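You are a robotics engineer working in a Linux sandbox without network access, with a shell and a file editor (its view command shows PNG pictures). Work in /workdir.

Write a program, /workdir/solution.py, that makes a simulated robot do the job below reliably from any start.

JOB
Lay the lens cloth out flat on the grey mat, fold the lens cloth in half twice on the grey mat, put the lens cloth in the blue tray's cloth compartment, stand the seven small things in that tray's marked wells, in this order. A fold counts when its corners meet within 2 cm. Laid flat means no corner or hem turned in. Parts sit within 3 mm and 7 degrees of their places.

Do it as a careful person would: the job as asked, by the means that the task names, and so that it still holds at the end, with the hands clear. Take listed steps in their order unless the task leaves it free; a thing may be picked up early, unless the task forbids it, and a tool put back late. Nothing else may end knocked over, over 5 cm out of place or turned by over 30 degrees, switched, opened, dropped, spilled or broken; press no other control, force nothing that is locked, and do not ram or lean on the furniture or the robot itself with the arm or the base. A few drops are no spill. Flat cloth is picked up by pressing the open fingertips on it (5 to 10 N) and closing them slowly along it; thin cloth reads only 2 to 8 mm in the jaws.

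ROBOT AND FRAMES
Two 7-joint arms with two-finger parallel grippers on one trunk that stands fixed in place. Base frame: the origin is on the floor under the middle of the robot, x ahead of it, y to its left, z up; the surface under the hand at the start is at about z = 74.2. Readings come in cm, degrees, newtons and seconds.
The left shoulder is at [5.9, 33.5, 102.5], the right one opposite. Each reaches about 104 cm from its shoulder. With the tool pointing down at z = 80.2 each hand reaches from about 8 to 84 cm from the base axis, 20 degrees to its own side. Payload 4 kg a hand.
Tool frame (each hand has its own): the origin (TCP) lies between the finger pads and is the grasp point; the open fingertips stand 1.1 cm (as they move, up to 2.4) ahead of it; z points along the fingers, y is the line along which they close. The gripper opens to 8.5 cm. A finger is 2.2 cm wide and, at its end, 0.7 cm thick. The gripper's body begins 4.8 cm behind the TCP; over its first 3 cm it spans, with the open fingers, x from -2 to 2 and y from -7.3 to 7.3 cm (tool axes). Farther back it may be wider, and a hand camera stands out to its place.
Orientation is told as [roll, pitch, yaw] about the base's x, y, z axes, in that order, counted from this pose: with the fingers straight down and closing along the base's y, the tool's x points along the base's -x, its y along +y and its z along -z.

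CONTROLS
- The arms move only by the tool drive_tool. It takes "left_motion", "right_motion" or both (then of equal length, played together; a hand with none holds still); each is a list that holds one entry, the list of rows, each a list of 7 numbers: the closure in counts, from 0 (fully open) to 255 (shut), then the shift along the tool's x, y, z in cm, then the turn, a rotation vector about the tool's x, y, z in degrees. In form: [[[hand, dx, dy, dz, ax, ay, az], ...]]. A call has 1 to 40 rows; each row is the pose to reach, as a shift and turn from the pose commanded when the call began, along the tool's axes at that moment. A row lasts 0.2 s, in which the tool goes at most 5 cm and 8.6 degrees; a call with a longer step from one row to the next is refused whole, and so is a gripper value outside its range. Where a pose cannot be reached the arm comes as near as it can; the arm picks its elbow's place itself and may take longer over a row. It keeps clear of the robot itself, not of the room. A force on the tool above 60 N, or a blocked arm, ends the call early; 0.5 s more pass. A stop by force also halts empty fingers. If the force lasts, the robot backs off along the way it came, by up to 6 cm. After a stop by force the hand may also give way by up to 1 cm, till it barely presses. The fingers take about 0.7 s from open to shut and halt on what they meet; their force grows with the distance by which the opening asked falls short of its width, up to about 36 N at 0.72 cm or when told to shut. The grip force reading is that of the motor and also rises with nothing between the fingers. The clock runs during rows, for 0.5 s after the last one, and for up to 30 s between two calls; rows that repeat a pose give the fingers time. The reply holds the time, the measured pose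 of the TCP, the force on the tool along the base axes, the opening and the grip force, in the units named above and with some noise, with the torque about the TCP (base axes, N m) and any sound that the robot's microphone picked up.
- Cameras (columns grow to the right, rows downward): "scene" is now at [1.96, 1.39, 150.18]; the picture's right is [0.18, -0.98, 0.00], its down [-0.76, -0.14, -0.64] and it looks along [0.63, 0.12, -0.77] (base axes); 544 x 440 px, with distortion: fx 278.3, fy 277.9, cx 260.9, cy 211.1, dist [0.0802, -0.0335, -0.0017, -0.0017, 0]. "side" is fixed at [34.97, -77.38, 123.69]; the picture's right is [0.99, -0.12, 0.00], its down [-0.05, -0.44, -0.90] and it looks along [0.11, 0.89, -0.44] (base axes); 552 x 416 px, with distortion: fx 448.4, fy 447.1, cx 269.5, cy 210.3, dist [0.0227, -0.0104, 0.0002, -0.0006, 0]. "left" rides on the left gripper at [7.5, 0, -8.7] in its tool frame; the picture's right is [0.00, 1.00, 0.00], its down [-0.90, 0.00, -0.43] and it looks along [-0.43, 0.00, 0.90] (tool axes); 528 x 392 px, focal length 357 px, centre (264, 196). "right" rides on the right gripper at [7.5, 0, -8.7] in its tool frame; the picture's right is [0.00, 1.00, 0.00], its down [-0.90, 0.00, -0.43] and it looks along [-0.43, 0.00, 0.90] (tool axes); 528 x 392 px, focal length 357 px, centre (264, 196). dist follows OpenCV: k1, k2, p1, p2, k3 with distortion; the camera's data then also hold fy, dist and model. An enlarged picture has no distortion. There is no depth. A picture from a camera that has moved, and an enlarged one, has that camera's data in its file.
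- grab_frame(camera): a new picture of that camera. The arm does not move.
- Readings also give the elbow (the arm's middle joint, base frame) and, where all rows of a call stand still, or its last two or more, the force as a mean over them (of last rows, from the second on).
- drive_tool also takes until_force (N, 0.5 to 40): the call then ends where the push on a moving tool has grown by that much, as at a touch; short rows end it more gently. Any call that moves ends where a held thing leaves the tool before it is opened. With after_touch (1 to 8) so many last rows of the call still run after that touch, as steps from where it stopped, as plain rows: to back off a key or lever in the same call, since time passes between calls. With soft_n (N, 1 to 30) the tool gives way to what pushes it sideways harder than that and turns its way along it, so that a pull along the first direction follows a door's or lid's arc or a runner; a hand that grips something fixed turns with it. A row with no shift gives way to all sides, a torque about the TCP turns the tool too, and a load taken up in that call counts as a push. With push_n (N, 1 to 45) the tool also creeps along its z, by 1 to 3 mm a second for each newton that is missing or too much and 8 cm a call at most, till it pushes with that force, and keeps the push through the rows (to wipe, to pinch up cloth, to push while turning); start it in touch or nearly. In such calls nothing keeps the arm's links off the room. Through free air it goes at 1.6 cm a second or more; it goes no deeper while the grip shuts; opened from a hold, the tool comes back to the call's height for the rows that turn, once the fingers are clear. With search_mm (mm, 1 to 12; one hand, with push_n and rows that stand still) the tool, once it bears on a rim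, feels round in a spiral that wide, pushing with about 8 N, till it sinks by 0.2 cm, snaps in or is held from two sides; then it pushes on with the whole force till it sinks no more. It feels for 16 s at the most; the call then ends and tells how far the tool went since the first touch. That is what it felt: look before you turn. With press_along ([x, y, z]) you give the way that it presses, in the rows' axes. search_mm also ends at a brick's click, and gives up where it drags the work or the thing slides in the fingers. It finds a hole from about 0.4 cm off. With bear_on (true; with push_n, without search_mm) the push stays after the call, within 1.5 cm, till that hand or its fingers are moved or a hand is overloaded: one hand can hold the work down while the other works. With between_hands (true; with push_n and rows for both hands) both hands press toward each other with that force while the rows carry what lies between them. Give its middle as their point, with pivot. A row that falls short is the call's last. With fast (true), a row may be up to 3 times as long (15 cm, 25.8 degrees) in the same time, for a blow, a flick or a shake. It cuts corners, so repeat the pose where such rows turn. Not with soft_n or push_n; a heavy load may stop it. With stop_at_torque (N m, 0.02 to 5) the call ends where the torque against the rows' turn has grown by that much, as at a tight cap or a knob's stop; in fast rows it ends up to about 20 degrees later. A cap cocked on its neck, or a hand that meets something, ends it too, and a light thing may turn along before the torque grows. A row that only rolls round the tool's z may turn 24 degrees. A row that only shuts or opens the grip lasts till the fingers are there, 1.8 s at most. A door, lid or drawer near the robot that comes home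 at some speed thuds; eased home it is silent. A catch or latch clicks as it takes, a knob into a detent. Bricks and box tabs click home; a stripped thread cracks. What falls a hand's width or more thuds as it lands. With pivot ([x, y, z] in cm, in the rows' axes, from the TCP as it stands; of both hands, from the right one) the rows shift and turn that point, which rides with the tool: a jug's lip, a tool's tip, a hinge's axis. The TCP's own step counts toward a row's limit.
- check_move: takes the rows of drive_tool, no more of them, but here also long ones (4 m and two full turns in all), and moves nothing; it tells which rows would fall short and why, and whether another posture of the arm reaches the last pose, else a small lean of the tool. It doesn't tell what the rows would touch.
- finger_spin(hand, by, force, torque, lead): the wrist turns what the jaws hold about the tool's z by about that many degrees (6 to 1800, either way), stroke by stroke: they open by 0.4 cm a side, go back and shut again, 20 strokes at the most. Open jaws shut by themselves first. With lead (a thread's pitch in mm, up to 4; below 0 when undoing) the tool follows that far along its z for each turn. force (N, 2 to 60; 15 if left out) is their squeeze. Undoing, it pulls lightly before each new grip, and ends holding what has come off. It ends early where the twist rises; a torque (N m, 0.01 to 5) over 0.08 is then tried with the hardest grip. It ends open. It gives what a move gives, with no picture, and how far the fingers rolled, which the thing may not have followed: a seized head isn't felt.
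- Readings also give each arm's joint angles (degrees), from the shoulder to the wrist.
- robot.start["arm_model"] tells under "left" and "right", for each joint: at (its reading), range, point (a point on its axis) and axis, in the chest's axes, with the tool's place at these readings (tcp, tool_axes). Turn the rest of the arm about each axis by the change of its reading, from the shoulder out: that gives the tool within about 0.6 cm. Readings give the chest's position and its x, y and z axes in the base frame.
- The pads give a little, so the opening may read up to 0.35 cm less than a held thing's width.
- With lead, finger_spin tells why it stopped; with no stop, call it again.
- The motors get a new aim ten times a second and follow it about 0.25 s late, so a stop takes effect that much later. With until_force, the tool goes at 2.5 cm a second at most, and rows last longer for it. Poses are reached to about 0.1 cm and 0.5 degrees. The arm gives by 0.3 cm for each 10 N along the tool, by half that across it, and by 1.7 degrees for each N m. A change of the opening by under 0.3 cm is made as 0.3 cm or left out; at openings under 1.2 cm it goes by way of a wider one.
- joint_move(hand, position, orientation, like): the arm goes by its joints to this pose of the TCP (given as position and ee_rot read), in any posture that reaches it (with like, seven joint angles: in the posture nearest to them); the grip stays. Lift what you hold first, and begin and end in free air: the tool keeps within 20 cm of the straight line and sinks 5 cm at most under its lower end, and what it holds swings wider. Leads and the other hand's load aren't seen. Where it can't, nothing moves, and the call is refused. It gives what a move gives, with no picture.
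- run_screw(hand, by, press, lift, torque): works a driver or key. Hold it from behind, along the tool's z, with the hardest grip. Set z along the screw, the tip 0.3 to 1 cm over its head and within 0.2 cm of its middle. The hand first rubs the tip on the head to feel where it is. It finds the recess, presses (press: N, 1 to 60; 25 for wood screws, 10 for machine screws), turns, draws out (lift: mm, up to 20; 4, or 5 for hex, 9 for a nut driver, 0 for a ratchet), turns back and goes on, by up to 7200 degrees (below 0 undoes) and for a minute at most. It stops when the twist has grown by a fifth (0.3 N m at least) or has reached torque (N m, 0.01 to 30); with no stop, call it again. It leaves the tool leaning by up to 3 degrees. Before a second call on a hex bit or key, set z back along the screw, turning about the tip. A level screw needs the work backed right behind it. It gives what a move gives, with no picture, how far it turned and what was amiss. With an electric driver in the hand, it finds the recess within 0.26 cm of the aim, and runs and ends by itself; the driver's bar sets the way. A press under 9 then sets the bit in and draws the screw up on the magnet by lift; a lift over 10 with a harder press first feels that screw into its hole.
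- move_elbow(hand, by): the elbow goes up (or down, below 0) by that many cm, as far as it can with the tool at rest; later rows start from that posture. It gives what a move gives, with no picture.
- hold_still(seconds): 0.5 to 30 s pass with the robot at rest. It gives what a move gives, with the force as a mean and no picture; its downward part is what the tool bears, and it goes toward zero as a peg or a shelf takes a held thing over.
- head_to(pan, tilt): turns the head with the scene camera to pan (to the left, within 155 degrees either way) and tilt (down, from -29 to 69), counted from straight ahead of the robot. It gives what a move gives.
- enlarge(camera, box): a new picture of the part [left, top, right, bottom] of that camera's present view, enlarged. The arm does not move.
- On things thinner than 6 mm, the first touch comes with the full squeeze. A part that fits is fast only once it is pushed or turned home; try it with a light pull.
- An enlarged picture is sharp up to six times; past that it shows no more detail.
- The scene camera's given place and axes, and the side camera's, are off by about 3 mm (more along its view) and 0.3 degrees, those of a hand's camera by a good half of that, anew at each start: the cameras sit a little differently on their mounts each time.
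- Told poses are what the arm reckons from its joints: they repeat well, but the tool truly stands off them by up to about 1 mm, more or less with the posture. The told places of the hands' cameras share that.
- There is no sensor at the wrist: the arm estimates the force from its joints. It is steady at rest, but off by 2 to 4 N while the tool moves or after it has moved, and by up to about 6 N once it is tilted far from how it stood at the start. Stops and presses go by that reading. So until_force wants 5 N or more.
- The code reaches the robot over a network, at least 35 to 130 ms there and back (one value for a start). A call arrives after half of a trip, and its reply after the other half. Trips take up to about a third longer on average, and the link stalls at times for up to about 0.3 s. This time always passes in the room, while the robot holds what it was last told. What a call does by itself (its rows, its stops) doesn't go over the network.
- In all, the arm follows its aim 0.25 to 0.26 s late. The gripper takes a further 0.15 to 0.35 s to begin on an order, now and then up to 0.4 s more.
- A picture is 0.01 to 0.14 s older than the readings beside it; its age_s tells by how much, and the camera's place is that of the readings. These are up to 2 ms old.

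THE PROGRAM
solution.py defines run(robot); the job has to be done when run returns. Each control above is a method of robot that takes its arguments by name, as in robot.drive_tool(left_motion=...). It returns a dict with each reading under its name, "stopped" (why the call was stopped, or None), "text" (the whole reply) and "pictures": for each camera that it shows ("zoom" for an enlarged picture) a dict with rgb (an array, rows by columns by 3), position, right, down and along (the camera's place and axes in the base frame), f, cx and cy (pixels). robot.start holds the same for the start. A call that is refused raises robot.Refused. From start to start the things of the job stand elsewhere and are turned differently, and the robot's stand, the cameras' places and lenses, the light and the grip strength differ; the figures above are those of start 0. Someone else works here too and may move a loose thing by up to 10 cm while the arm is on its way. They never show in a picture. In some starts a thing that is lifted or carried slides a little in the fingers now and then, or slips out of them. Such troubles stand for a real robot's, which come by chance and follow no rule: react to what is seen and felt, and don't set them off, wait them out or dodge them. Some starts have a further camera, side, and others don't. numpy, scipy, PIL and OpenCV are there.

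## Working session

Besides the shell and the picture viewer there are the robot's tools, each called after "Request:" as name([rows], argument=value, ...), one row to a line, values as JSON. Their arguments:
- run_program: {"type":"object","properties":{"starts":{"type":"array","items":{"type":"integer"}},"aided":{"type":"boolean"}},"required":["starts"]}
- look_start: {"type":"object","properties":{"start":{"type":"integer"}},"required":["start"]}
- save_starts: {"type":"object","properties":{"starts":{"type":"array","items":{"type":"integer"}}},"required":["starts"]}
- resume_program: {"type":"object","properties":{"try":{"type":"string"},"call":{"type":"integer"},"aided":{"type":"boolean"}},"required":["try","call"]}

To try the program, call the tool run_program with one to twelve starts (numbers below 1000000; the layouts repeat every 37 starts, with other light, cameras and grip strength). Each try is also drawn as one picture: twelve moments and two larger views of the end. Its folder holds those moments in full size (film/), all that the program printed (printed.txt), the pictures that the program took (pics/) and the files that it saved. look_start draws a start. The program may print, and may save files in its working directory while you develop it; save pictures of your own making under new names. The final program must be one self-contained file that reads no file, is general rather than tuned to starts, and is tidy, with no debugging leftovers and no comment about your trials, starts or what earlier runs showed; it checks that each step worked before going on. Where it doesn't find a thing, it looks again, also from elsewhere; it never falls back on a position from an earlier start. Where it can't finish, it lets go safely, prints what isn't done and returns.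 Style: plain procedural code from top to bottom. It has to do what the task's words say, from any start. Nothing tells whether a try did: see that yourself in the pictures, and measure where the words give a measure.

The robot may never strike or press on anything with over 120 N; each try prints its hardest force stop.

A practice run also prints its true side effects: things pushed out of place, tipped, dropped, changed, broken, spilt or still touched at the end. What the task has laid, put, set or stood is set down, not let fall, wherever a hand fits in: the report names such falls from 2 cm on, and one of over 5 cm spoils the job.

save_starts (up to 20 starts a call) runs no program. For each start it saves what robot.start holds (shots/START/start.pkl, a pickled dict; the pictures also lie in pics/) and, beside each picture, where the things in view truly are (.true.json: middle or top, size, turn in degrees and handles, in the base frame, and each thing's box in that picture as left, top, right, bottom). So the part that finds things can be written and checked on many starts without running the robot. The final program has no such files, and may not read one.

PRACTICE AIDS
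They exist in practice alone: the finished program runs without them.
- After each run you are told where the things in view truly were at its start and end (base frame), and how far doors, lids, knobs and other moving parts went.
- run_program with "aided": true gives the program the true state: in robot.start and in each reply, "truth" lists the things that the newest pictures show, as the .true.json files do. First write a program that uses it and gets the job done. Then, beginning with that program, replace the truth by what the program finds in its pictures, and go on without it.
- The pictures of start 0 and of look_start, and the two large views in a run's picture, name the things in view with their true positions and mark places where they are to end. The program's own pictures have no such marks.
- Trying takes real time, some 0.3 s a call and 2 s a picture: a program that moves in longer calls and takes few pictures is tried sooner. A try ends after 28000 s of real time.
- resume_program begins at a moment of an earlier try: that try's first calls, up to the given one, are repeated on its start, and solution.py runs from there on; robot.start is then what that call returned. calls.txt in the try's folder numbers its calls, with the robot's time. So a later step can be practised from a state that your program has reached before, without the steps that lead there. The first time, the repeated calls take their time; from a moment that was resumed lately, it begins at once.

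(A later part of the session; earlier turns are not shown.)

```bash
cd /workdir; cat dev/cloth.py
```

```text
# ---------------------------------------------------------------- the cloth: seeing it

def see_cloth():
    """The cloth from above: a mask, its points, its outline and its share of the open size; None if unseen."""
    park()
    for aim in ((0, 8), (0, 40), (0, -30), (0, 8)):
        S["scene"] = photo("scene")
        grid = level_grid(on_bench(5, 0), 65, MAT_TOP, 0.5)
        mask = largest(sample(S["scene"], pinkness(S["scene"]), grid) > 0.5)
        if mask.sum() > 200:
            break
        turn_head(on_bench(*aim))
    else:
        return None
    low, high = grid[mask].min(0), grid[mask].max(0)
    grid = level_grid((low + high) / 2, max(high - low) / 2 + 4, MAT_TOP + 0.2, CELL)
    pic = zoom("scene", S["scene"], [vec(x, y, MAT_TOP) for x in (low[0] - 3, high[0] + 3)
                                     for y in (low[1] - 3, high[1] + 3)])
    mask = ndimage.binary_fill_holes(largest(sample(pic, pinkness(pic), grid) > 0.5))
    edge = max(cv2.findContours(mask.astype(np.uint8), cv2.RETR_EXTERNAL, cv2.CHAIN_APPROX_NONE)[0], key=len)[:, 0]
    points = grid[mask][:, :2]
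    inner = ndimage.binary_erosion(mask, iterations=2).astype(np.float32)
    light = np.log(sample(pic, pic["tone"].sum(-1), grid) + 0.02)
    light = cv2.GaussianBlur(light * inner, (0, 0), 1.5) / (cv2.GaussianBlur(inner, (0, 0), 1.5) + 1e-6)
    relief = 100 * np.maximum(np.hypot(*np.gradient(light)) / CELL * inner - 0.05, 0)
    return dict(pic=pic, mask=mask, grid=grid, points=points, outline=grid[edge[:, 1], edge[:, 0], :2],
                relief=relief[mask], middle=points.mean(0), share=len(points) * CELL ** 2 / CLOTH_SIDE ** 2)


def cloth_tips(cloth):
    """Tips of the outline: their place, the direction into the cloth, their angle and how creased they look."""
    outline, points, tips = cloth["outline"], cloth["points"], []
    near = [points[np.linalg.norm(points - p, axis=1) < 4.5] for p in outline]
    angles = np.array([len(n) for n in near]) * CELL ** 2 / (math.pi * 4.5 ** 2) * 360
    for k in np.argsort(angles):
        if angles[k] < 140 and all(norm(outline[k] - t["p"]) > 6 for t in tips):
            creased = cloth["relief"][np.linalg.norm(points - outline[k], axis=1) < 8].mean()
            tips.append(dict(p=outline[k], inward=unit(near[k].mean(0) - outline[k]), angle=angles[k], creased=creased))
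    return tips


def frame_round(cloth):
    """The corners of the least rectangle round the cloth, keyed by their signs along the bench's x and y."""
    corners = cv2.boxPoints(cv2.minAreaRect(cloth["outline"].astype(np.float32))).astype(float)
    local = from_bench(corners)
    local -= local.mean(0)
    first = np.argmax(local.sum(1))
    order = np.argsort([(heading(q) - heading(local[first]) + 1) % 360 for q in local])
    return dict(zip(((1, 1), (-1, 1), (-1, -1), (1, -1)), corners[order]))


def corner_gaps(cloth):
    return {k: np.linalg.norm(cloth["outline"] - c, axis=1).min() for k, c in frame_round(cloth).items()}


def frame_size(cloth):
    c = frame_round(cloth)
    return vec(norm(c[1, 1] - c[-1, 1]), norm(c[1, 1] - c[1, -1]))


def side_middle(frame, side):
    return np.mean([c for k, c in frame.items() if np.dot(k, side) > 0], axis=0)


def side_flaws(cloth, side):
    """How creased the cloth looks along one side, and how much is missing at that side's corners."""
    frame = frame_round(cloth)
    middle = side_middle(frame, side)
    strip = (middle - cloth["points"]) @ unit(middle - cloth["middle"]) < 6
    return cloth["relief"][strip].mean() + sum(gap for k, gap in corner_gaps(cloth).items() if np.dot(k, side) > 0)


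def is_flat(cloth):
    return cloth["share"] > 0.945 and min(frame_size(cloth)) > 29.1 and max(corner_gaps(cloth).values()) < 1.3


# ---------------------------------------------------------------- the cloth: handling it

def press_height(opening, lean):
    """The TCP's height when the fingertips rest on the cloth."""
    a = math.radians(norm(lean))
    return MAT_TOP + 0.13 + tip_ahead(opening) * math.cos(a) + 1.0 * math.sin(a)


def plan_pinch(hand, xy, closing, partner=None, turn=0.0, aside=0.0):
    """A pose to pinch at xy, closing near the given heading, with the wrist tilted aside from the partner hand."""
    p, plans = vec(xy, 76.5), []
    for off in (0, 15, -15, 30, -30, 45, -45, 60, -60, 75, -75, 90):
        for flip in (0, 180):
            yaw = wrist_yaw(hand, p, closing + off - 90 + flip)
            wanted = aside and aside * toward(yaw) @ unit(partner - xy)
            leans = [a * toward(yaw) for a in sorted(range(-40, 41, 2), key=lambda a: abs(a - wanted))]
            lean = next((a for a in leans if not overreach(hand, p + 2 * UP, a)), None)
            if lean is None or abs(swing(hand, p, yaw)) > WRIST_SWING:
                continue
            cost = abs(off) + 1.5 * norm(lean - wanted * toward(yaw)) + aside + max(abs(swing(hand, p, yaw + turn)) - 135, 0)
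            cost += 200 * max(1 - gripper_gap(p, tool_axes(yaw, lean), PINCH_OPENING, obstacles()), 0)
            cost += 100 * max(-21.3 - from_bench(xy)[0], 0)
            if partner is not None and toward(yaw) @ unit(partner - xy) < -0.3:
                cost += 30 + 10 * max(27 - norm(partner - xy), 0)
            plans.append(dict(xy=xy, yaw=yaw, lean=lean, cost=cost))
    return min(plans, key=lambda plan: plan["cost"], default=dict(cost=1e4))


def hover(plans, opening):
    """Brings the hands from above to just over their planned places."""
    move({h: [dict(p=vec(pos(h)[:2], max(pos(h)[2], 92))),
              dict(p=vec(plan["xy"], 92), yaw=plan["yaw"], lean=plan["lean"], opening=opening)]
          for h, plan in plans.items()})
    move({h: [dict(p=vec(plan["xy"], 78.5), lean=plan["lean"])] for h, plan in plans.items()}, rest=1)


def pinch(plans, opening=PINCH_OPENING):
    """Presses the open fingertips on the cloth, shuts them and lifts a little; tells which hands hold it."""
    hover(plans, opening)
    move({h: [dict(p=vec(plan["xy"], press_height(opening, plan["lean"]) + 0.1), step=1)] for h, plan in plans.items()})
    play({h: [(pos(h), axes(h), g) for g in (opening,) * 4 + (0,)] for h in plans}, push_n=8)
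    move({h: [dict(p=pos(h) + 3 * UP, step=1.5)] for h in plans}, rest=2)
    return holding(plans)


def holding(hands):
    return [h for h in hands if width(h) > 0.06]


def let_go(hands):
    """Lowers the hands to the mat, opens them and lifts them clear."""
    move({h: [dict(p=vec(pos(h)[:2], 77.5), step=2)] for h in hands})
    move({h: [dict(opening=4)] for h in hands}, rest=3)
    move({h: [dict(p=pos(h) + 10 * UP, step=3)] for h in hands})


def easy_yaw(hand, p, yaw):
    """The nearest yaw that the wrist can keep at p."""
    turned = swing(hand, p, yaw)
    return yaw - turned + np.clip(turned, -WRIST_SWING, WRIST_SWING)


def lay(ends, way, path):
    """Lays the hanging cloth down along way; path holds (distance short of each hand's end, height) pairs."""
    def stop(h, back, z):
        p = vec(ends[h] - back * way, z)
        return dict(p=p, step=2.5, lean=(0, 0), yaw=easy_yaw(h, p, attitude(h)[0]))

    move({h: [stop(h, *path[0])] for h in ends}, rest=3)
    move({h: [stop(h, *point) for point in path[1:]] for h in ends})
    let_go(ends)


def lay_with_one(hand):
    """Lifts the cloth right off the bench with one hand and draws it out slantwise over the mat."""
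    here = from_bench(pos(hand))
    stops = [vec(on_bench(here[0] + 2, here[1] - 4 * np.sign(here[1])), 88), vec(on_bench(0.7 * here[0], 0), 106)]
    go(hand, *[dict(p=p, step=3, lean=(0, 0), yaw=easy_yaw(hand, p, attitude(hand)[0])) for p in stops])
    way = toward(S["yaw"] + 50)
    lay({hand: S["mat"] + 17 * way}, way, ((42, 118), (40, 110), (31, 99), (19, 88), (8, 80), (0, 77.5)))
    return -way


def lay_with_two(plans, turn, way, end):
    """Lifts the cloth by two pinches, swings them square to the bench, stretches it and lays it down."""
    middle, line = (pos("left") + pos("right"))[:2] / 2, (pos("left") - pos("right"))[:2]
    span, across = norm(line) - 1, toward(S["yaw"] + 90)
    routes = {h: [] for h in HANDS}
    for t in np.linspace(0, 1, 6):
        for h in HANDS:
            xy = middle + t * (S["mat"] - middle) + SIDE[h] * span / 2 * toward(heading(line) + t * turn)
            p = vec(xy, 97 + 11 * min(2 * t, 1))
            routes[h].append(dict(p=p, step=3, lean=(0, 0), yaw=easy_yaw(h, p, plans[h]["yaw"] + t * turn)))
    move(routes, rest=2)
    if len(holding(HANDS)) == 2:
        move({h: [dict(p=vec(S["mat"] + SIDE[h] * min(span + 12, 35) / 2 * across, 108), step=0.5)] for h in HANDS},
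             until_force=5)
        span = norm(pos("left") - pos("right")) - 0.6
    ends = {h: on_bench(way * end, SIDE[h] * min(span, 32) / 2) for h in HANDS}
    lay(ends, way * toward(S["yaw"]), ((38, 105), (36, 100), (27, 92), (16, 84), (7, 79), (0, 77.5)))
    return -way * toward(S["yaw"])


def plan_press(hand, xy, partner, shift):
    """A pose to press shut fingertips on the cloth at xy and to draw them along by shift."""
    places = [vec(xy, 76.7), vec(xy + shift, 76.7)]

    def cost(yaw):
        gap = min(gripper_gap(p, tool_axes(yaw, lean_to_reach(hand, p)), 0, obstacles()) for p in places)
        turned = max(abs(swing(hand, p, yaw)) for p in places)
        return abs(wrap(yaw - heading(partner - xy))) + 200 * max(1 - gap, 0) + 9 * max(turned - 150, 0)

    yaw = min((wrist_yaw(hand, places[0], heading(partner - xy) + off) for off in range(-90, 91, 30)), key=cost)
    lean = max((lean_to_reach(hand, p + 2 * UP) for p in places), key=norm)
    return dict(xy=xy - 2.4 * np.radians(lean), yaw=yaw, lean=lean, shift=shift, cost=cost(yaw) + 2 * norm(lean))


def drag(spots, shifts):
    """Presses both hands' shut fingertips on the cloth and draws it along the mat."""
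    options = [{h: plan_press(h, spots[k], spots[1 - k], shifts[k]) for k, h in enumerate(pair)}
               for pair in (HANDS, HANDS[::-1])]
    plans = min(options, key=lambda plans: sum(p["cost"] for p in plans.values()) + 30 * max(21 - arms_apart(plans), 0))
    hover(plans, 0)
    for h in HANDS:
        go(h, dict(p=pos(h) - 4 * UP, step=0.5), until_force=5)
    move({h: [dict(p=pos(h) - 0.1 * UP), dict(p=pos(h) + vec(plan["shift"], -0.1), step=1)] for h, plan in plans.items()})
    move({h: [dict(p=pos(h) + 10 * UP)] for h in HANDS})


def drag_side(cloth, side, least):
    """Draws one side (a sign along the bench's x or y) outward to its place on the mat, and by least at any rate."""
    frame = frame_round(cloth)
    keys = [k for k in frame if np.dot(k, side) > 0]
    spots = [spot_inside(cloth, frame[k], 1.2) for k in keys]
    out = np.mean([from_bench(frame[k]) @ side for k in keys])
    reach = min(max(CLOTH_SIDE / 2, out + least), MAT_HALF + (2 if side[0] else 1))
    goals = [on_bench(*(reach * vec(side) + (CLOTH_SIDE / 2 + 0.2) * (vec(k) - side))) for k in keys]
    shifts = [goal - frame[k] for k, goal in zip(keys, goals)]
    line = unit(spots[0] - spots[1])
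    sideways = (shifts[0] + shifts[1]) / 2 @ line
    drag(spots, [s - (sideways - np.clip(sideways, -0.3 * least, 0.3 * least)) * line for s in shifts])


def spot_inside(cloth, corner, margin):
    """The point nearest to corner that lies that far inside the outline."""
    inner = cloth["grid"][ndimage.distance_transform_edt(cloth["mask"]) * CELL > margin][:, :2]
    return inner[np.argmin(np.linalg.norm(inner - corner, axis=1))]


# ---------------------------------------------------------------- the cloth: laying it out flat

def plan_two(cloth, trailing, attempt):
    """The best two tips to take, one of them on the side that trailed: the ends of a hem if one shows."""
    pairs, options = list(itertools.permutations(cloth_tips(cloth), 2)), []
    last = (cloth["outline"] @ trailing).max()
    widest = max(pairs, key=lambda pair: norm(pair[0]["p"] - pair[1]["p"]), default=())
    diagonal = [t["p"] for t in widest if norm(widest[0]["p"] - widest[1]["p"]) > 34]
    for a, b in pairs:
        line = a["p"] - b["p"]
        length, turn = norm(line), wrap(S["yaw"] + 90 - heading(line))
        behind = sorted(last - t["p"] @ trailing for t in (a, b))
        if length < 20 or abs(turn) > 105 or behind[0] > (5 if cloth["share"] < 0.6 else 40):
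            continue
        body = left_of(unit(line)) * np.sign((cloth["middle"] - a["p"]) @ left_of(line))
        hem = ((cloth["outline"] - a["p"]) @ body).min() > (-5 if diagonal else -3.3) and length < 33.5
        grips = {}
        for h, tip in (("left", a), ("right", b)):
            xy = tip["p"] + (3.1, 3.7, 2.7)[attempt % 3] * tip["inward"]
            closing = heading(body) + (0, 0, 90)[attempt % 3] + (0 if hem else 45)
            apex = all(norm(tip["p"] - p) > 9 for p in diagonal) if diagonal else last - tip["p"] @ trailing < 5
            if hem and apex and (0.36 if diagonal else 0.42) < cloth["share"] < 0.58 and tip["angle"] > 68 and length > 23.5:
                xy, closing = xy + 5 * tip["inward"], heading(tip["inward"]) + 90
            elif hem and cloth["share"] > 0.6 and (length < 27.5 or tip["creased"] > 4):
                xy = xy + 2 * body
            grips[h] = (xy, closing)
        for aside in (0, 20):
            plans = {h: plan_pinch(h, *grips[h], grips[OTHER[h]][0], turn, aside) for h in HANDS}
            cost = sum(plan["cost"] for plan in plans.values()) / 8
            if cost < 30 and arms_apart(plans) > 16.5 and norm(grips["left"][0] - grips["right"][0]) > 14:
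                cost += sum(t["angle"] / 25 + min(t["creased"], 12) / 3 for t in (a, b)) + abs(turn) / 20
                cost += behind[0] / 2 + behind[1] / 4 + (1.5 * abs(length - 30) - 25 if hem else abs(length - 33))
                way = -1 if hem and toward(heading(body) + turn) @ toward(S["yaw"]) > 0 else 1
                end = 17 if hem else np.clip(60 - norm(S["mat"]), 4, 12)
                options.append(dict(plans=plans, turn=turn, way=way, end=end, cost=cost))
                break
    return min(options, key=lambda option: option["cost"], default=None)


def plan_one(cloth, pull, attempt):
    """A hand and a pinch near the end of the cloth that lies farthest along pull."""
    options = []
    for tip in cloth_tips(cloth):
        for inset in (3.2, 4.5, 6.5):
            xy = tip["p"] + (inset + attempt % 3 * 0.6) * tip["inward"]
            for h in S["hands"]:
                plan = plan_pinch(h, xy, heading(tip["inward"]) + (45, -45, 90)[attempt % 3])
                cost = plan["cost"] / 8 + inset - (tip["p"] - cloth["middle"]) @ pull + tip["angle"] / 20
                options.append((cost + norm(xy - SHOULDER[h][:2]) / 10, h, plan))
    return min(options, key=lambda option: option[0])[1:]


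def is_in_place(cloth):
    frame = frame_round(cloth)
    turn = wrap(heading(frame[1, 1] - frame[-1, 1]) - S["yaw"])
    return abs(turn) < 6 and abs(from_bench(np.array(list(frame.values())))).max() < MAT_HALF - 0.8


def smooth_out(cloth, trailing):
    """Draws a nearly open cloth away from its flawed sides, which rolls out what is tucked under them."""
    tried, ahead = [], trailing @ toward(S["yaw"])
    for _ in range(8):
        short, off = CLOTH_SIDE - 0.3 - frame_size(cloth), from_bench(cloth["middle"])
        if is_flat(cloth) and is_in_place(cloth):
            break
        options = []
        for side in ((1, 0), (-1, 0), (0, 1), (0, -1)):
            missing, flaws = max(np.abs(side) @ short, 0), side_flaws(cloth, -vec(side))
            if is_flat(cloth):
                options.append((-off @ side, side, 1.0))
            elif side not in tried and (missing > 0.5 or max(corner_gaps(cloth).values()) > 1.3 and flaws > 2.5):
                if missing < 2 or flaws > 2.5 or side[0] * ahead > 0 or side[1]:
                    options.append((2 * missing + min(flaws, 6) / 2 + 2 * side[0] * ahead, side, 2 * missing + 3))
        if not options:
            break
        _, side, length = max(options)
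        before = cloth["share"]
        drag_side(cloth, vec(side), length)
        cloth = see_cloth()
        if cloth is None or cloth["share"] < 0.68:
            break
        tried, ahead = [side] + (tried if cloth["share"] < before + 0.015 else []), ahead * (not side[0])
    return cloth


def lay_flat(trailing):
    """Works the cloth open until it lies flat and square on the mat; gives its last view, or None."""
    best, attempt, missed = 0.0, 0, False
    for _ in range(24):
        cloth = see_cloth()
        if cloth and cloth["share"] > 0.68 and max(frame_size(cloth)) < 33 and not missed:
            cloth = smooth_out(cloth, trailing)
        if cloth is None or is_flat(cloth) and is_in_place(cloth):
            return cloth
        attempt, best = (0, cloth["share"]) if cloth["share"] > best + 0.02 else (attempt + 1, best)
        on_mat = abs(from_bench(cloth["middle"])[1]) < 15
        two = on_mat and plan_two(cloth, trailing, attempt)
        pull = trailing if on_mat else unit(S["mat"] - cloth["middle"])
        plans = two["plans"] if two else dict([plan_one(cloth, pull, attempt)])
        missed = len(pinch(plans)) < len(plans)
        if missed:
            let_go(plans)
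        else:
            trailing = lay_with_two(plans, two["turn"], two["way"], two["end"]) if two else lay_with_one(*plans)
    return None
```

```bash
cd /workdir; cat dev/fold.py dev/s5.py dev/dbg.py dev/dcloth.py dev/tobs.py
```

```text
# ---------------------------------------------------------------- the cloth: folding it

def lay_doubled(ends, way, leans, tilt):
    """Lays the cloth that hangs doubled from both hands down along way, the fold last, and lets it go."""
    def stop(h, back, z, share):
        p = vec(ends[h] - back * way, z)
        return dict(p=p, step=2.2, lean=leans[h] - share * tilt * way, yaw=easy_yaw(h, p, attitude(h)[0]))

    move({h: [stop(h, 21, 92, 0)] for h in HANDS}, rest=3)
    move({h: [stop(h, *point) for point in ((19, 89.5, 0.2), (13, 85.5, 0.5), (7, 81.5, 0.8), (3, 78.7, 1), (0, 77.4, 1))]
          for h in HANDS})
    move({h: [dict(opening=2.5)] for h in HANDS}, rest=3)
    move({h: [dict(p=pos(h) - 5 * axes(h)[:, 2], step=1.5), dict(p=pos(h) - 5 * axes(h)[:, 2] + 8 * UP)] for h in HANDS})


def fold_once(cloth):
    """Lifts the cloth by the middles of its side hems, turns it and lays it down doubled; gives the open side's way."""
    frame = frame_round(cloth)
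    across = unit(side_middle(frame, (0, 1)) - side_middle(frame, (0, -1)))
    sign = 1 if S["mat"][1] > 0 else -1
    turn = wrap(S["yaw"] + 90 + 90 * sign - heading(across))
    spots = {h: side_middle(frame, (0, SIDE[h])) - 1.6 * SIDE[h] * across for h in HANDS}
    plans = {h: plan_pinch(h, spots[h], heading(across) + 90, spots[OTHER[h]], turn) for h in HANDS}
    if len(pinch(plans, V["op1"])) < 2:
        let_go(HANDS)
        return None
    move({h: [dict(p=vec(spots[h], 93), lean=(0, 0), step=2)] for h in HANDS})
    move({h: [dict(p=pos(h) + vec(2.5 * SIDE[h] * across, 0), step=0.4)] for h in HANDS}, until_force=5)
    half, way = norm(pos("left") - pos("right")) / 2 - 0.2, -sign * toward(S["yaw"] + 90)
    hung("f1")
    routes = {h: [] for h in HANDS}
    for t in np.linspace(0.125, 1, 8):
        for h in HANDS:
            p = vec(S["mat"] - 10 * t * way + SIDE[h] * half * toward(heading(across) + t * turn), 93)
            routes[h].append(dict(p=p, step=3, yaw=easy_yaw(h, p, plans[h]["yaw"] + t * turn)))
    move(routes)
    ends = {h: routes[h][-1]["p"][:2] + (15.5 + V["tilt"] / 25) * way for h in HANDS}
    S["way1"] = toward(heading(way) - turn)
    lay_doubled(ends, way, {h: vec(0, 0) for h in HANDS}, V["tilt"])
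    return -way


def outline_beyond(cloth, spot, out):
    """The outline's outermost point on the line through spot along out."""
    near = cloth["outline"][abs((cloth["outline"] - spot) @ left_of(out)) < 1.2]
    return spot + ((near - spot) @ out).max() * out


def stroke(hand, xy, shift, depth=0.1):
    """Sets the shut fingertips down at xy and draws them along by shift."""
    plan = plan_press(hand, xy, xy - unit(shift), shift)
    hover({hand: plan}, 0)
    go(hand, dict(p=pos(hand) - 4 * UP, step=0.5), until_force=5)
    go(hand, dict(p=pos(hand) - depth * UP), dict(p=pos(hand) + vec(shift, -depth), step=0.6), rest=1)
    go(hand, dict(p=pos(hand) + 9 * UP))


def corner_pose(spot, lean, opening):
    """The TCP's place when the lower corners of the leaning fingertips touch the cloth at spot."""
    a = math.radians(norm(lean))
    return vec(spot + (1.05 * math.cos(a) - tip_ahead(opening) * math.sin(a)) * unit(lean), press_height(opening, lean))


def fold_again(hem, crease):
    """Lifts the doubled cloth by the middles of its fold and its lower hem and lays it down in four."""
    out, opening = unit(hem - crease), V["op2"]
    first = "left" if out @ toward(S["yaw"] + 90) > 0 else "right"
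    leans = {first: -V["lean"] * out, OTHER[first]: 10 * out}
    places = {first: corner_pose(hem - V["bite"] * out, leans[first], opening),
              OTHER[first]: corner_pose(crease + 1.2 * out, leans[OTHER[first]], opening) + 0.2 * UP}
    hover({h: dict(xy=places[h][:2], yaw=wrist_yaw(h, places[h], heading(leans[h])), lean=leans[h]) for h in HANDS}, opening)
    move({h: [dict(p=places[h] + 0.15 * UP, step=1)] for h in HANDS}, rest=1)
    st("   down", first); st("   down", OTHER[first]); print("   places", places)
    play({h: [(pos(h), axes(h), g) for g in (opening,) * 4 + (0,)] for h in HANDS}, push_n=8)
    leans = {h: 13 * unit(leans[h]) for h in HANDS}
    spots = {first: hem - 1.4 * out, OTHER[first]: crease + 1.8 * out}
    move({h: [dict(p=vec(spots[h], 81), lean=leans[h], step=1.2)] for h in HANDS}, rest=1)
    held = len(holding(HANDS)) == 2
    move({h: [dict(p=vec(spots[h], 92), step=2)] for h in HANDS}, rest=2)
    hung("f2")
    way = left_of(out) * np.sign(-left_of(out) @ toward(S["yaw"]))
    shift = (np.clip(52 - norm(S["mat"]), -8, 8) - 6.5 - from_bench(hem)[0]) * toward(S["yaw"])
    lay_doubled({h: spots[h] + shift for h in HANDS}, way, leans, V["tilt"])
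    return held


def is_doubled(cloth):
    deep, wide = sorted(frame_size(cloth))
    return 14 < deep < 16.6 and 28.5 < wide < 31.5 and cloth["share"] > 0.45


def is_quartered(cloth):
    return 13.5 < min(frame_size(cloth)) and max(frame_size(cloth)) < 17.3 and cloth["share"] > 0.22


def scoop(hand, edge, inward, turn):
    """Pins the folded cloth with one finger while the other sweeps its last fold up against it: all layers are held."""
    opening = 6.8
    xy = edge + (opening / 2 - 0.7) * inward
    yaw = min((wrist_yaw(hand, xy, heading(inward) + quarter) for quarter in (90, -90)),
              key=lambda y: max(abs(swing(hand, xy, y)), abs(swing(hand, in_tray(*COMPARTMENT), y + turn))))
    hover({hand: dict(xy=xy, yaw=yaw, lean=4 * inward)}, opening)
    go(hand, dict(p=vec(xy, MAT_TOP + 0.4 + tip_ahead(opening)), step=1))
    gaps = vec([opening] * 3, np.linspace(opening, 1.5, 11), [1.5] * 3)
    play({hand: [(pos(hand) + vec((opening - g) / 2 * inward, 0), axes(hand), g * (k < 14)) for k, g in enumerate(gaps)]},
         push_n=8)


def carry_to_tray(cloth, side):
    """Takes the folded cloth by its last fold, lifts it over the tray's wall and lays it in the compartment."""
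    hand, frame = "right", frame_round(cloth)
    out = unit(side_middle(frame, side) - side_middle(frame, -side))
    way = toward(S["tray_yaw"] - 90)
    turn = wrap(heading(way) - heading(out))
    scoop(hand, outline_beyond(cloth, side_middle(frame, side), out), -out, turn)
    goal, yaw, start = in_tray(*COMPARTMENT), attitude(hand)[0], pos(hand)[:2]
    go(hand, dict(p=vec(start + out, 82), lean=-15 * out, step=1.5), rest=1)
    if not holding([hand]):
        return False
    go(hand, dict(p=vec(start - 3 * out, 91), lean=(0, 0), step=1.5), rest=1)
    hung("carry")
    path = ((-17, 91, 0), (-8, 90, 10), (-5, 87, 15), (0, 83, 25), (5, 78.8, 30))
    go(hand, *[dict(p=vec(goal + s * way, z), yaw=yaw + turn, lean=-lean * way, step=1.5) for s, z, lean in path], turn=5)
    go(hand, dict(opening=2.5), rest=3)
    go(hand, dict(p=pos(hand) - 4 * axes(hand)[:, 2], step=1.5), dict(p=pos(hand) + 10 * UP))
    return True
CAP=1500
import os
COMPARTMENT=(-5.2,0)
def in_tray(x,y): return S["tray"]+x*toward(S["tray_yaw"])+y*toward(S["tray_yaw"]+90)
def tc():
    photo("scene"); return np.array(truth("lens cloth")[0]["own_corners"])
def tcs(tag):
    c=tc(); l=from_bench(c); o=S.get("order",[0,1,2,3])
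    mark(tag,np.c_[l,c[:,2]][o].round(1).tolist(),"pairs",norm(l[o[0]]-l[o[1]]),norm(l[o[2]]-l[o[3]]),"XY",round(max(norm(a-b) for a in l for b in l),2))
def hung(tag):
    S["n3"]=S.get("n3",0)+1; tcs("  hung "+tag); print("      w",[width(h) for h in HANDS],pos("left"),pos("right"))
    p=zoom("scene",S["scene"],[vec(pos(h)[:2]+d,z) for h in (HANDS if tag!="carry" else ["right"]) for z in (73,93) for d in (vec(0,9),vec(0,-9))])
    cv2.imwrite("h%02d.png"%S["n3"],p["rgb"][...,::-1])
def handpic(h,spot,out,z=74.4,height=22):
    go(h, dict(p=vec(pos(h)[:2], max(pos(h)[2], 87))))
    yaw=heading(-out); p=vec(spot,90); w=wrist_yaw(h,p,yaw); yaw=easy_yaw(h,p,w)
    pic=hand_view(h,vec(spot,z),height,yaw); S["n2"]=S.get("n2",0)+1
    dump("L%02d"%S["n2"],({k:v for k,v in pic.items() if k!="tone"},S["white"][h],spot,out,truth("lens cloth"),S["order"])); cv2.imwrite("l%02d.png"%S["n2"],pic["rgb"][...,::-1]); return pic
def variant(tag):
    os.makedirs("/tmp/var"+tag,exist_ok=True)
    for k in range(99):
        try: os.mkdir("/tmp/var%s/%d"%(tag,k)); return k
        except FileExistsError: pass
wrapf("scoop",lambda r,h,*a:(st("   scoop",h),tcs("scooped")))
wrapf("stroke",lambda r,h,xy,sh,*a,**k:tcs("  stroke %s"%np.round(sh,1)))
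wrapf("holding",lambda r,hs:print("   holding",[width(h) for h in hs]))
V={}
def nearer(xy):
    return "right" if from_bench(xy)[0]*S["mat"][1]>0 else "left"
def run(robot):
    begin(robot); find_bench(); mark("bench",S["mat"],S["yaw"])
    S.update(tray=on_bench(-1.5,-32),tray_yaw=S["yaw"])
    try:
        cloth=lay_flat(-toward(S["yaw"]))
        if not cloth: return
        k=variant("41"); V.update(op1=(5.5,6.6)[k%2],tilt=(0,35)[k//2%2],lean=(20,32)[(k+k//2+k//4)%2],op2=6.4,bite=0.4); mark("FLAT",k,V)
        c0=tc()[:,:2]
        out=fold_once(cloth)
        if out is None: return
        m=c0.mean(0); lead=(c0-m)@S["way1"]>0; sidey=(c0-m)@left_of(S["way1"])>0
        S["order"]=[int(np.flatnonzero((lead==a)&(sidey==b))[0]) for b in (True,False) for a in (True,False)]
        cloth=see_cloth(); tcs("FOLD1 %s"%is_doubled(cloth))
        hh="left" if out[1]>0 else "right"
        handpic(hh,cloth["middle"]+7.5*out,out)
        for it in range(3):
            done=True
            for j in (0,2):
                c=tc()[S["order"],:2]; b,t=c[j],c[j+1]; shift=b-0.7*out-t; inw=unit(c[2-j]-b)
                if abs(shift@out)>0.5 or abs(shift@inw)>1.0:
                    done=False; xy=t+3*inw-(3 if shift@out>0 else 9)*out-max(shift@out-2,0)*out
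                    park(OTHER[nearer(xy)]); stroke(nearer(xy),xy,shift*1.1)
            if done: break
        cloth=see_cloth(); tcs("SQUARED")
        fr=frame_round(cloth); sd=vec(0,np.sign(out@toward(S["yaw"]+90)))
        out=unit(side_middle(fr,sd)-side_middle(fr,-sd)); c=tc()[S["order"],:2]; mid=(c[0]+c[2])/2
        hem=outline_beyond(cloth,mid,out); crease=outline_beyond(cloth,side_middle(fr,-sd),-out)
        pic=handpic(hh,hem,out); depth=np.arange(-2.5,4,0.05)
        lines=np.array([[vec(hem-d*out+a*left_of(out),74.35) for d in depth] for a in (-3.5,-3.2,3.2,3.5)])
        e=depth[np.argmax(sample(pic,pinkness(pic),lines)>0.5,axis=1)]; print("   hem",hem,mid,e,crease); hem=hem-e.mean()*out
        fold_again(hem,crease); cloth=see_cloth(); tcs("FOLD2 %s"%is_quartered(cloth))
        c=tc()[:,:2].mean(0); handpic("right",c,unit(c-cloth["middle"]))
        park(); carry_to_tray(cloth,vec(-1,0)); cloth=see_cloth(); tcs("TRAY")
        c=tc()[:,:2].mean(0); handpic("right",c,unit(c-cloth["middle"]))
    except Late: mark("late"); park()


import pickle, time, builtins
LOG=open("log.txt","w")
def print(*a):
    builtins.print(*[np.round(x,2) if isinstance(x,(np.ndarray,float)) else x for x in a], file=LOG, flush=True)
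def dump(name, obj):
    pickle.dump(obj, open(name + ".pkl", "wb"))
def truth(name):
    return [t for t in S.get("truth",{}).values() if t["name"] == name]
def st(tag, h="left"):
    n=S["now"]; y,l=attitude(h)
    print(tag, h[0], n["t"], n[h+"_position"], round(y), l.round(), "F", n[h+"_ft_force"], "w", n[h+"_grip_width"], n[h+"_grasp_force"], (n["stopped"] or "")[:90])
class Spy:
    def __init__(s, r): s.r=r; s.start=r.start; s.Refused=r.Refused; s.n=0; S["t0"]=time.time()
    def __getattr__(s, name):
        def call(**k):
            s.n+=1
            r=getattr(s.r,name)(**k)
            ts=r.get("truth") or []
            if ts and name in ("grab_frame","enlarge"):
                old={k:t for k,t in S.get("truth",{}).items() if t["name"] not in {u["name"] for u in ts}}
                S["truth"]={**old,**{(t["name"],i):t for i,t in enumerate(ts)}}
            extra=[x[:200] for x in r["text"].split("\n") if x and not x.startswith(("t:","left","right","chest","head","stopped"))]
            extra=[x for x in extra if not x.startswith("stops so far")]
            if name not in ("grab_frame","enlarge") and (extra or r.get("stopped")) and "as much as was asked" not in (r.get("stopped") or ""): print("    #%d"%s.n, name, (r.get("stopped") or "")[:110], *extra)
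            return r
        return call
_begin=begin
def begin(robot): _begin(Spy(robot))
def mark(*a): print("#%d t=%.0f rt=%.0f"%(S["robot"].n,S["now"]["t"],time.time()-S["t0"]),*a)
def corners():
    return np.array(truth("lens cloth")[0]["own_corners"])[:,:2]
def wait(s):
    return note(S["robot"].hold_still(seconds=s))
class Late(Exception): pass
CAP=1100
def late():
    if time.time()-S["t0"]>CAP: raise Late()
def wrapf(name, after):
    f=globals()[name]
    def g(*a,**k):
        r=f(*a,**k); after(r,*a,**k); return r
    globals()[name]=g
def _seen(c):
    if c is None: mark("no cloth"); return
    t=truth("lens cloth"); S["k"]=S.get("k",0)+1; S["last"]=c
    mark("see",S["k"],"share",c["share"],"size",frame_size(c),"gaps",vec(list(corner_gaps(c).values())),*((t[0]["lies_open"],np.round(from_bench(corners()),1).tolist()) if t else ()))
    S["vc"]=on_bench(0,3 if from_bench(c["middle"])[1]>-20 else -25); g=level_grid(S["vc"],33,MAT_TOP,0.2); S["im"]=sample(c["pic"],c["pic"]["rgb"],g)
    if t:
        for q in corners(): cv2.circle(S["im"],px(q),3,(0,255,0),1)
    cv2.putText(S["im"],"%d #%d %.2f"%(S["k"],S["robot"].n,c["share"]),(3,14),0,0.5,(255,255,0),1); save()
    dump("c%02d"%S["k"],({k:v for k,v in c["pic"].items() if k!="tone"},S["white"]["scene"],S["mat"],S["yaw"],t)); late()
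def px(q): return tuple(int(v) for v in ((S["vc"]+33-q)/0.2)[::-1])
def save(): cv2.imwrite("v%02d.png"%S["k"],S["im"][...,::-1])
wrapf("see_cloth",_seen)
def _pinched(r,plans,*a,**k):
    for h,p in plans.items():
        d=toward(p["yaw"]+90)*2.7; cv2.line(S["im"],px(p["xy"]-d),px(p["xy"]+d),(0,255,255) if h=="left" else (255,255,0),2 if h in r else 1)
        print("   pinch",h,from_bench(p["xy"]),round(p["yaw"]),p["lean"],"cost",round(p.get("cost",0)),"w",width(h),"err",norm(pos(h)[:2]-p["xy"]))
    save()
wrapf("pinch",_pinched)
wrapf("lay_with_two",lambda r,p,*a:print("   two:",*a))
wrapf("drag",lambda r,c,s:print("   drag",from_bench(np.array(c)).round(1).tolist(),np.round(s,1).tolist()))
_lay=lay
def lay(hands,*a):
    print("   lay",[width(h) for h in hands],norm(pos("left")-pos("right"))); _lay(hands,*a)

def spread():
    c=np.array(truth("lens cloth")[0]["own_corners"]); return vec([norm(c[i]-c[j]) for i,j in ((0,1),(1,2),(2,3),(3,0),(0,2),(1,3))])
def hung0():
    p=zoom("scene",S["scene"],[vec(pos(h)[:2]+d,z) for h in HANDS for z in (73,93) for d in (vec(0,8),vec(0,-8))])
    cv2.imwrite("h%02d.png"%S["k"],p["rgb"][...,::-1]); print("   hung",[width(h) for h in HANDS],truth("lens cloth")[0]["own_corners"])
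def obstacles():
    b=[]
    for t in S["truth"].values():
        if "foot_top_z" in t and t["size"][0]<5:
            r=t["size"][0]/2
            for z in np.arange(74+r,t["foot_top_z"][1]-r+0.6,1.0): b.append([*t["centre"][:2],z,r])
    b+=[[*on_bench(x,-22.4),76.6,0.8] for x in np.arange(-16.5,14,1.0)]
    return np.array(b)
```

```bash
cd /workdir; for d in runs/041_start*; do echo "== $d"; grep -E "FLAT|FOLD1|SQUARED|hung f2|FOLD2|scooped|hung carry|TRAY" $d/log.txt | cut -c1-230; done; ls runs/041_start0; cat dev/vs.py
```

```text
== runs/041_start13
#110 t=256 rt=716 FLAT 2 {'op1': 5.5, 'tilt': 35, 'lean': 32, 'op2': 6.4, 'bite': 0.4}
#129 t=294 rt=837 FOLD1 True [[-13.8, -7.5, 74.3], [-15.4, -7.1, 74.6], [14.9, -5.8, 74.7], [13.4, -8.4, 74.3]] pairs 1.65 3.05 XY 30.43
#170 t=366 rt=978 SQUARED [[-13.8, -7.5, 74.3], [-13.8, -6.8, 74.7], [14.9, -5.8, 74.8], [14.8, -4.7, 74.6]] pairs 0.7 1.1 XY 28.85
#181 t=388 rt=1056   hung f2 [[0.1, -5.1, 76.2], [-1.0, -5.3, 78.4], [4.0, -4.1, 79.7], [3.2, -1.5, 79.7]] pairs 1.12 2.72 XY 5.66
#190 t=402 rt=1132 FOLD2 False [[2.1, -6.0, 74.6], [0.4, -6.4, 74.3], [0.3, -6.6, 74.9], [0.6, -4.4, 74.6]] pairs 1.75 2.24 XY 2.24
#200 t=421 rt=1186 scooped [[2.2, -6.0, 74.6], [0.4, -6.4, 74.3], [0.2, -6.3, 75.2], [-0.1, -4.6, 74.8]] pairs 1.84 1.73 XY 2.69
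#203 t=424 rt=1221   hung carry [[-2.9, -6.2, 78.3], [-5.5, -5.8, 79.9], [-2.0, -5.4, 80.3], [-2.9, -4.1, 81.2]] pairs 2.63 1.58 XY 3.52
#211 t=440 rt=1315 TRAY [[-0.4, -26.0, 74.5], [-1.8, -29.1, 74.5], [-1.2, -27.5, 74.6], [-2.4, -28.6, 74.8]] pairs 3.4 1.63 XY 3.4
== runs/041_start131
#131 t=287 rt=709 FLAT 4 {'op1': 5.5, 'tilt': 0, 'lean': 32, 'op2': 6.4, 'bite': 0.4}
#150 t=326 rt=834 FOLD1 False [[-13.1, -5.4, 74.3], [-14.1, -7.6, 74.3], [16.1, -2.0, 75.2], [15.7, -7.1, 74.3]] pairs 2.42 5.12 XY 30.75
#184 t=384 rt=962 SQUARED [[-13.0, -5.4, 74.3], [-13.6, -4.4, 74.3], [16.0, -1.8, 75.3], [15.3, -1.6, 74.9]] pairs 1.17 0.73 XY 29.73
#195 t=404 rt=1038   hung f2 [[2.2, -4.5, 77.8], [0.8, -0.2, 76.8], [3.3, -3.6, 77.8], [2.7, -3.5, 78.4]] pairs 4.52 0.61 XY 4.52
#204 t=418 rt=1119 FOLD2 True [[0.4, -4.2, 74.5], [1.7, -1.1, 74.7], [0.9, -3.2, 75.2], [0.2, -2.9, 74.9]] pairs 3.36 0.76 XY 3.36
#214 t=436 rt=1172 scooped [[0.3, -4.4, 74.9], [1.7, -1.1, 74.6], [0.4, -3.1, 75.7], [-0.6, -3.0, 75.0]] pairs 3.58 1.0 XY 3.58
#217 t=440 rt=1203   hung carry [[-1.2, -3.8, 74.3], [0.5, -1.2, 74.5], [2.2, 1.5, 74.7], [-3.6, -4.4, 83.5]] pairs 3.11 8.2 XY 8.2
#225 t=455 rt=1277 TRAY [[0.4, -22.2, 75.9], [-1.8, -22.6, 77.4], [-7.3, -21.7, 80.3], [1.3, -31.0, 74.6]] pairs 2.24 12.67 XY 12.67
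== runs/041_start20
#176 t=416 rt=1179 FLAT 7 {'op1': 6.6, 'tilt': 35, 'lean': 32, 'op2': 6.4, 'bite': 0.4}
#195 t=453 rt=1322 FOLD1 True [[-14.4, -5.9, 74.3], [-14.3, -5.7, 74.4], [14.0, -6.1, 75.0], [14.9, -6.1, 75.2]] pairs 0.22 0.9 XY 29.3
#236 t=516 rt=1452 SQUARED [[-14.4, -5.9, 74.3], [-14.5, -5.3, 74.5], [13.9, -6.0, 75.2], [13.7, -5.7, 75.0]] pairs 0.61 0.36 XY 28.41
#247 t=536 rt=1531   hung f2 [[-0.7, -6.5, 77.6], [-0.8, -4.4, 77.9], [2.2, -4.8, 77.3], [3.2, -7.0, 80.0]] pairs 2.1 2.42 XY 4.77
== runs/041_start28
#119 t=257 rt=717 FLAT 3 {'op1': 6.6, 'tilt': 35, 'lean': 20, 'op2': 6.4, 'bite': 0.4}
#138 t=296 rt=847 FOLD1 True [[14.7, 6.2, 74.3], [15.2, 5.9, 74.4], [-14.9, 5.7, 74.4], [-14.1, 8.2, 74.7]] pairs 0.58 2.62 XY 30.1
#165 t=335 rt=934 SQUARED [[14.7, 6.2, 74.3], [15.1, 5.3, 74.6], [-14.9, 5.6, 74.4], [-14.1, 5.3, 74.8]] pairs 0.98 0.85 XY 30.0
#176 t=357 rt=1013   hung f2 [[-1.1, 5.7, 78.2], [1.0, 5.4, 78.3], [-1.1, 5.0, 76.7], [-1.9, 5.3, 78.8]] pairs 2.12 0.85 XY 2.9
#185 t=374 rt=1096 FOLD2 True [[11.7, 6.4, 74.6], [12.0, 5.7, 75.3], [12.5, 5.9, 74.4], [10.0, 5.7, 75.1]] pairs 0.76 2.51 XY 2.51
#195 t=395 rt=1151 scooped [[11.5, 6.5, 74.3], [11.9, 5.6, 75.0], [12.7, 6.0, 74.3], [10.6, 5.8, 74.3]] pairs 0.98 2.11 XY 2.11
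#198 t=400 rt=1189   hung carry [[7.7, 5.7, 80.5], [8.7, 4.2, 80.3], [7.3, 6.1, 78.9], [5.9, 6.2, 79.0]] pairs 1.8 1.4 XY 3.44
#206 t=415 rt=1289 TRAY [[-13.4, -27.8, 75.0], [-11.6, -27.3, 75.7], [-13.5, -27.4, 74.7], [-13.7, -28.8, 74.5]] pairs 1.84 1.41 XY 2.52
== runs/041_start3
== runs/041_start40
#101 t=230 rt=671 FLAT 1 {'op1': 6.6, 'tilt': 0, 'lean': 32, 'op2': 6.4, 'bite': 0.4}
#120 t=269 rt=791 FOLD1 False [[-14.7, -6.5, 74.3], [-13.3, -6.4, 74.4], [15.2, -6.6, 74.6], [15.3, -4.4, 76.5]] pairs 1.4 2.2 XY 30.07
#175 t=376 rt=992 SQUARED [[-14.7, -6.5, 74.3], [-13.6, -6.1, 74.4], [15.1, -6.6, 74.6], [15.3, -5.9, 76.0]] pairs 1.17 0.73 XY 30.01
#186 t=397 rt=1069   hung f2 [[-2.5, -7.4, 78.5], [-1.9, -5.3, 78.3], [3.3, -6.6, 78.0], [3.4, -5.7, 78.3]] pairs 2.18 0.91 XY 6.14
#195 t=411 rt=1145 FOLD2 True [[4.2, -8.7, 74.3], [4.8, -6.9, 74.3], [5.7, -8.0, 74.9], [5.5, -7.1, 76.5]] pairs 1.9 0.92 XY 2.06
#205 t=431 rt=1207 scooped [[4.1, -8.8, 74.3], [4.8, -6.9, 74.3], [5.5, -8.2, 74.8], [4.8, -7.3, 76.4]] pairs 2.02 1.14 XY 2.02
#208 t=435 rt=1241   hung carry [[0.6, -6.9, 79.5], [0.4, -3.8, 79.3], [2.5, -6.7, 79.8], [3.5, -6.7, 81.7]] pairs 3.11 1.0 XY 4.24
#216 t=450 rt=1329 TRAY [[-0.0, -27.4, 74.5], [-3.2, -28.7, 74.5], [0.1, -27.3, 74.8], [0.7, -29.0, 75.7]] pairs 3.45 1.8 XY 3.91
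== runs/041_start45
#107 t=245 rt=615 FLAT 0 {'op1': 5.5, 'tilt': 0, 'lean': 20, 'op2': 6.4, 'bite': 0.4}
#126 t=284 rt=741 FOLD1 True [[14.8, 7.0, 74.4], [15.0, 5.7, 74.4], [-13.5, 6.3, 74.3], [-14.3, 7.3, 75.1]] pairs 1.32 1.28 XY 29.34
#160 t=338 rt=858 SQUARED [[14.8, 7.0, 74.4], [14.3, 6.4, 74.5], [-13.5, 6.2, 74.3], [-13.9, 5.8, 75.2]] pairs 0.78 0.57 XY 28.73
#171 t=360 rt=938   hung f2 [[1.5, 7.8, 77.2], [1.7, 6.2, 79.0], [1.7, 5.9, 77.1], [-1.9, 5.7, 76.7]] pairs 1.61 3.61 XY 4.0
#180 t=374 rt=1003 FOLD2 True [[5.5, 7.4, 75.0], [3.7, 6.2, 74.9], [5.7, 5.6, 75.5], [5.9, 5.5, 74.3]] pairs 2.16 0.22 XY 2.31
#190 t=401 rt=1104 scooped [[6.2, 7.3, 74.7], [5.0, 5.4, 74.8], [6.4, 5.6, 75.0], [5.9, 5.5, 74.3]] pairs 2.25 0.51 XY 2.25
#193 t=405 rt=1138   hung carry [[3.0, 6.9, 79.4], [2.9, 5.3, 81.3], [3.2, 4.2, 78.9], [1.1, 4.2, 77.3]] pairs 1.6 2.1 XY 3.3
#201 t=421 rt=1227 TRAY [[-13.7, -26.3, 74.9], [-12.4, -28.0, 74.8], [-11.9, -25.8, 75.6], [-11.2, -25.0, 74.5]] pairs 2.14 1.06 XY 3.23
== runs/041_start50
#110 t=244 rt=732 FLAT 5 {'op1': 6.6, 'tilt': 0, 'lean': 20, 'op2': 6.4, 'bite': 0.4}
#129 t=285 rt=864 FOLD1 True [[-14.5, -5.6, 74.4], [-14.5, -5.3, 75.6], [15.1, -6.0, 74.8], [14.6, -6.3, 74.8]] pairs 0.3 0.58 XY 29.61
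#156 t=328 rt=946 SQUARED [[-14.5, -5.6, 74.5], [-14.7, -5.0, 75.4], [15.1, -5.9, 75.0], [14.8, -5.3, 74.8]] pairs 0.63 0.67 XY 29.81
#167 t=349 rt=1028   hung f2 [[-2.0, -6.5, 77.7], [-3.2, -5.2, 78.3], [2.8, -5.3, 76.3], [2.0, -5.2, 78.2]] pairs 1.77 0.81 XY 6.0
#176 t=363 rt=1096 FOLD2 True [[-0.2, -6.6, 74.4], [-0.7, -6.2, 74.3], [1.6, -5.5, 75.0], [-0.1, -5.3, 74.7]] pairs 0.64 1.71 XY 2.4
#186 t=388 rt=1197 scooped [[-0.0, -6.7, 74.3], [-0.7, -6.2, 74.3], [2.0, -5.3, 74.9], [-0.1, -5.0, 74.7]] pairs 0.86 2.12 XY 2.85
#189 t=392 rt=1234   hung carry [[-7.0, -6.3, 76.9], [-7.1, -5.6, 76.8], [-3.8, -5.6, 78.6], [-3.4, -5.3, 80.7]] pairs 0.71 0.5 XY 3.74
#197 t=408 rt=1317 TRAY [[-0.1, -23.8, 74.5], [-0.8, -23.6, 74.5], [-0.2, -25.3, 75.8], [-0.9, -26.6, 75.0]] pairs 0.73 1.48 XY 3.0
== runs/041_start57
#134 t=294 rt=800 FLAT 6 {'op1': 5.5, 'tilt': 35, 'lean': 20, 'op2': 6.4, 'bite': 0.4}
#153 t=334 rt=920 FOLD1 True [[-16.8, -6.1, 74.6], [-15.2, -5.9, 74.5], [12.3, -9.0, 75.1], [14.5, -6.3, 74.4]] pairs 1.61 3.48 XY 31.3
#178 t=383 rt=1006 SQUARED [[-16.8, -6.1, 74.6], [-16.8, -5.3, 74.7], [12.3, -9.0, 75.1], [12.0, -8.4, 74.6]] pairs 0.8 0.67 XY 29.31
#189 t=405 rt=1085   hung f2 [[-5.6, -2.7, 75.2], [-5.3, -4.3, 77.9], [0.4, -6.3, 77.5], [-0.2, -5.7, 77.7]] pairs 1.63 0.85 XY 7.0
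#198 t=420 rt=1169 FOLD2 True [[5.1, -5.7, 74.3], [1.9, -7.9, 74.4], [2.4, -8.6, 74.9], [2.0, -8.4, 74.9]] pairs 3.94 0.45 XY 4.18
#208 t=440 rt=1242 scooped [[5.1, -6.0, 74.3], [1.9, -7.9, 74.4], [2.4, -8.7, 75.0], [2.2, -8.2, 74.8]] pairs 3.77 0.54 XY 3.89
#211 t=444 rt=1275   hung carry [[-2.2, -6.4, 78.1], [-1.9, -7.2, 80.9], [-0.5, -8.7, 81.6], [-0.7, -9.3, 82.6]] pairs 0.85 0.63 XY 3.26
#219 t=459 rt=1359 TRAY [[-1.0, -25.3, 74.5], [0.5, -31.0, 74.6], [1.1, -28.1, 75.2], [1.6, -29.2, 74.8]] pairs 5.89 1.21 XY 5.89
== runs/041_start8
== runs/041_start9
#217 t=495 rt=1297 FLAT 8 {'op1': 5.5, 'tilt': 0, 'lean': 20, 'op2': 6.4, 'bite': 0.4}
#236 t=535 rt=1412 FOLD1 True [[-14.6, -2.6, 76.1], [-14.2, -8.5, 74.7], [14.1, -6.0, 74.3], [14.7, -8.5, 75.2]] pairs 5.91 2.57 XY 29.89
== runs/041_start94
import sys,glob,numpy as np,cv2
run=sys.argv[1]; w=int(sys.argv[2]) if len(sys.argv)>2 else 170; sl=sys.argv[3] if len(sys.argv)>3 else ':9'; pat=sys.argv[4] if len(sys.argv)>4 else 'v*.png'
rows=[]
for d in sorted(sum([glob.glob(f'/workdir/runs/{r}*' if '_' not in r else f'/workdir/runs/{r}') for r in run.split(',')],[])):
    fs=eval('sorted(glob.glob(d+"/"+pat))['+sl+']')
    ims=[cv2.resize(cv2.imread(f),(w,w),interpolation=cv2.INTER_AREA) for f in fs]
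    if ims: cv2.putText(ims[0],d.split('start')[1],(3,w-5),0,0.6,(255,255,0),2); rows.append(ims)
n=max(map(len,rows))
if len(rows)==1 and n>5:
    r=rows[0]; n=1600//w; rows=[r[i:i+n] for i in range(0,len(r),n)]
cv2.imwrite('/tmp/a.png',np.vstack([np.hstack(r+[np.zeros((w,w,3),np.uint8)]*(n-len(r))) for r in rows]))ls: cannot access 'runs/041_start0': No such file or directory
```

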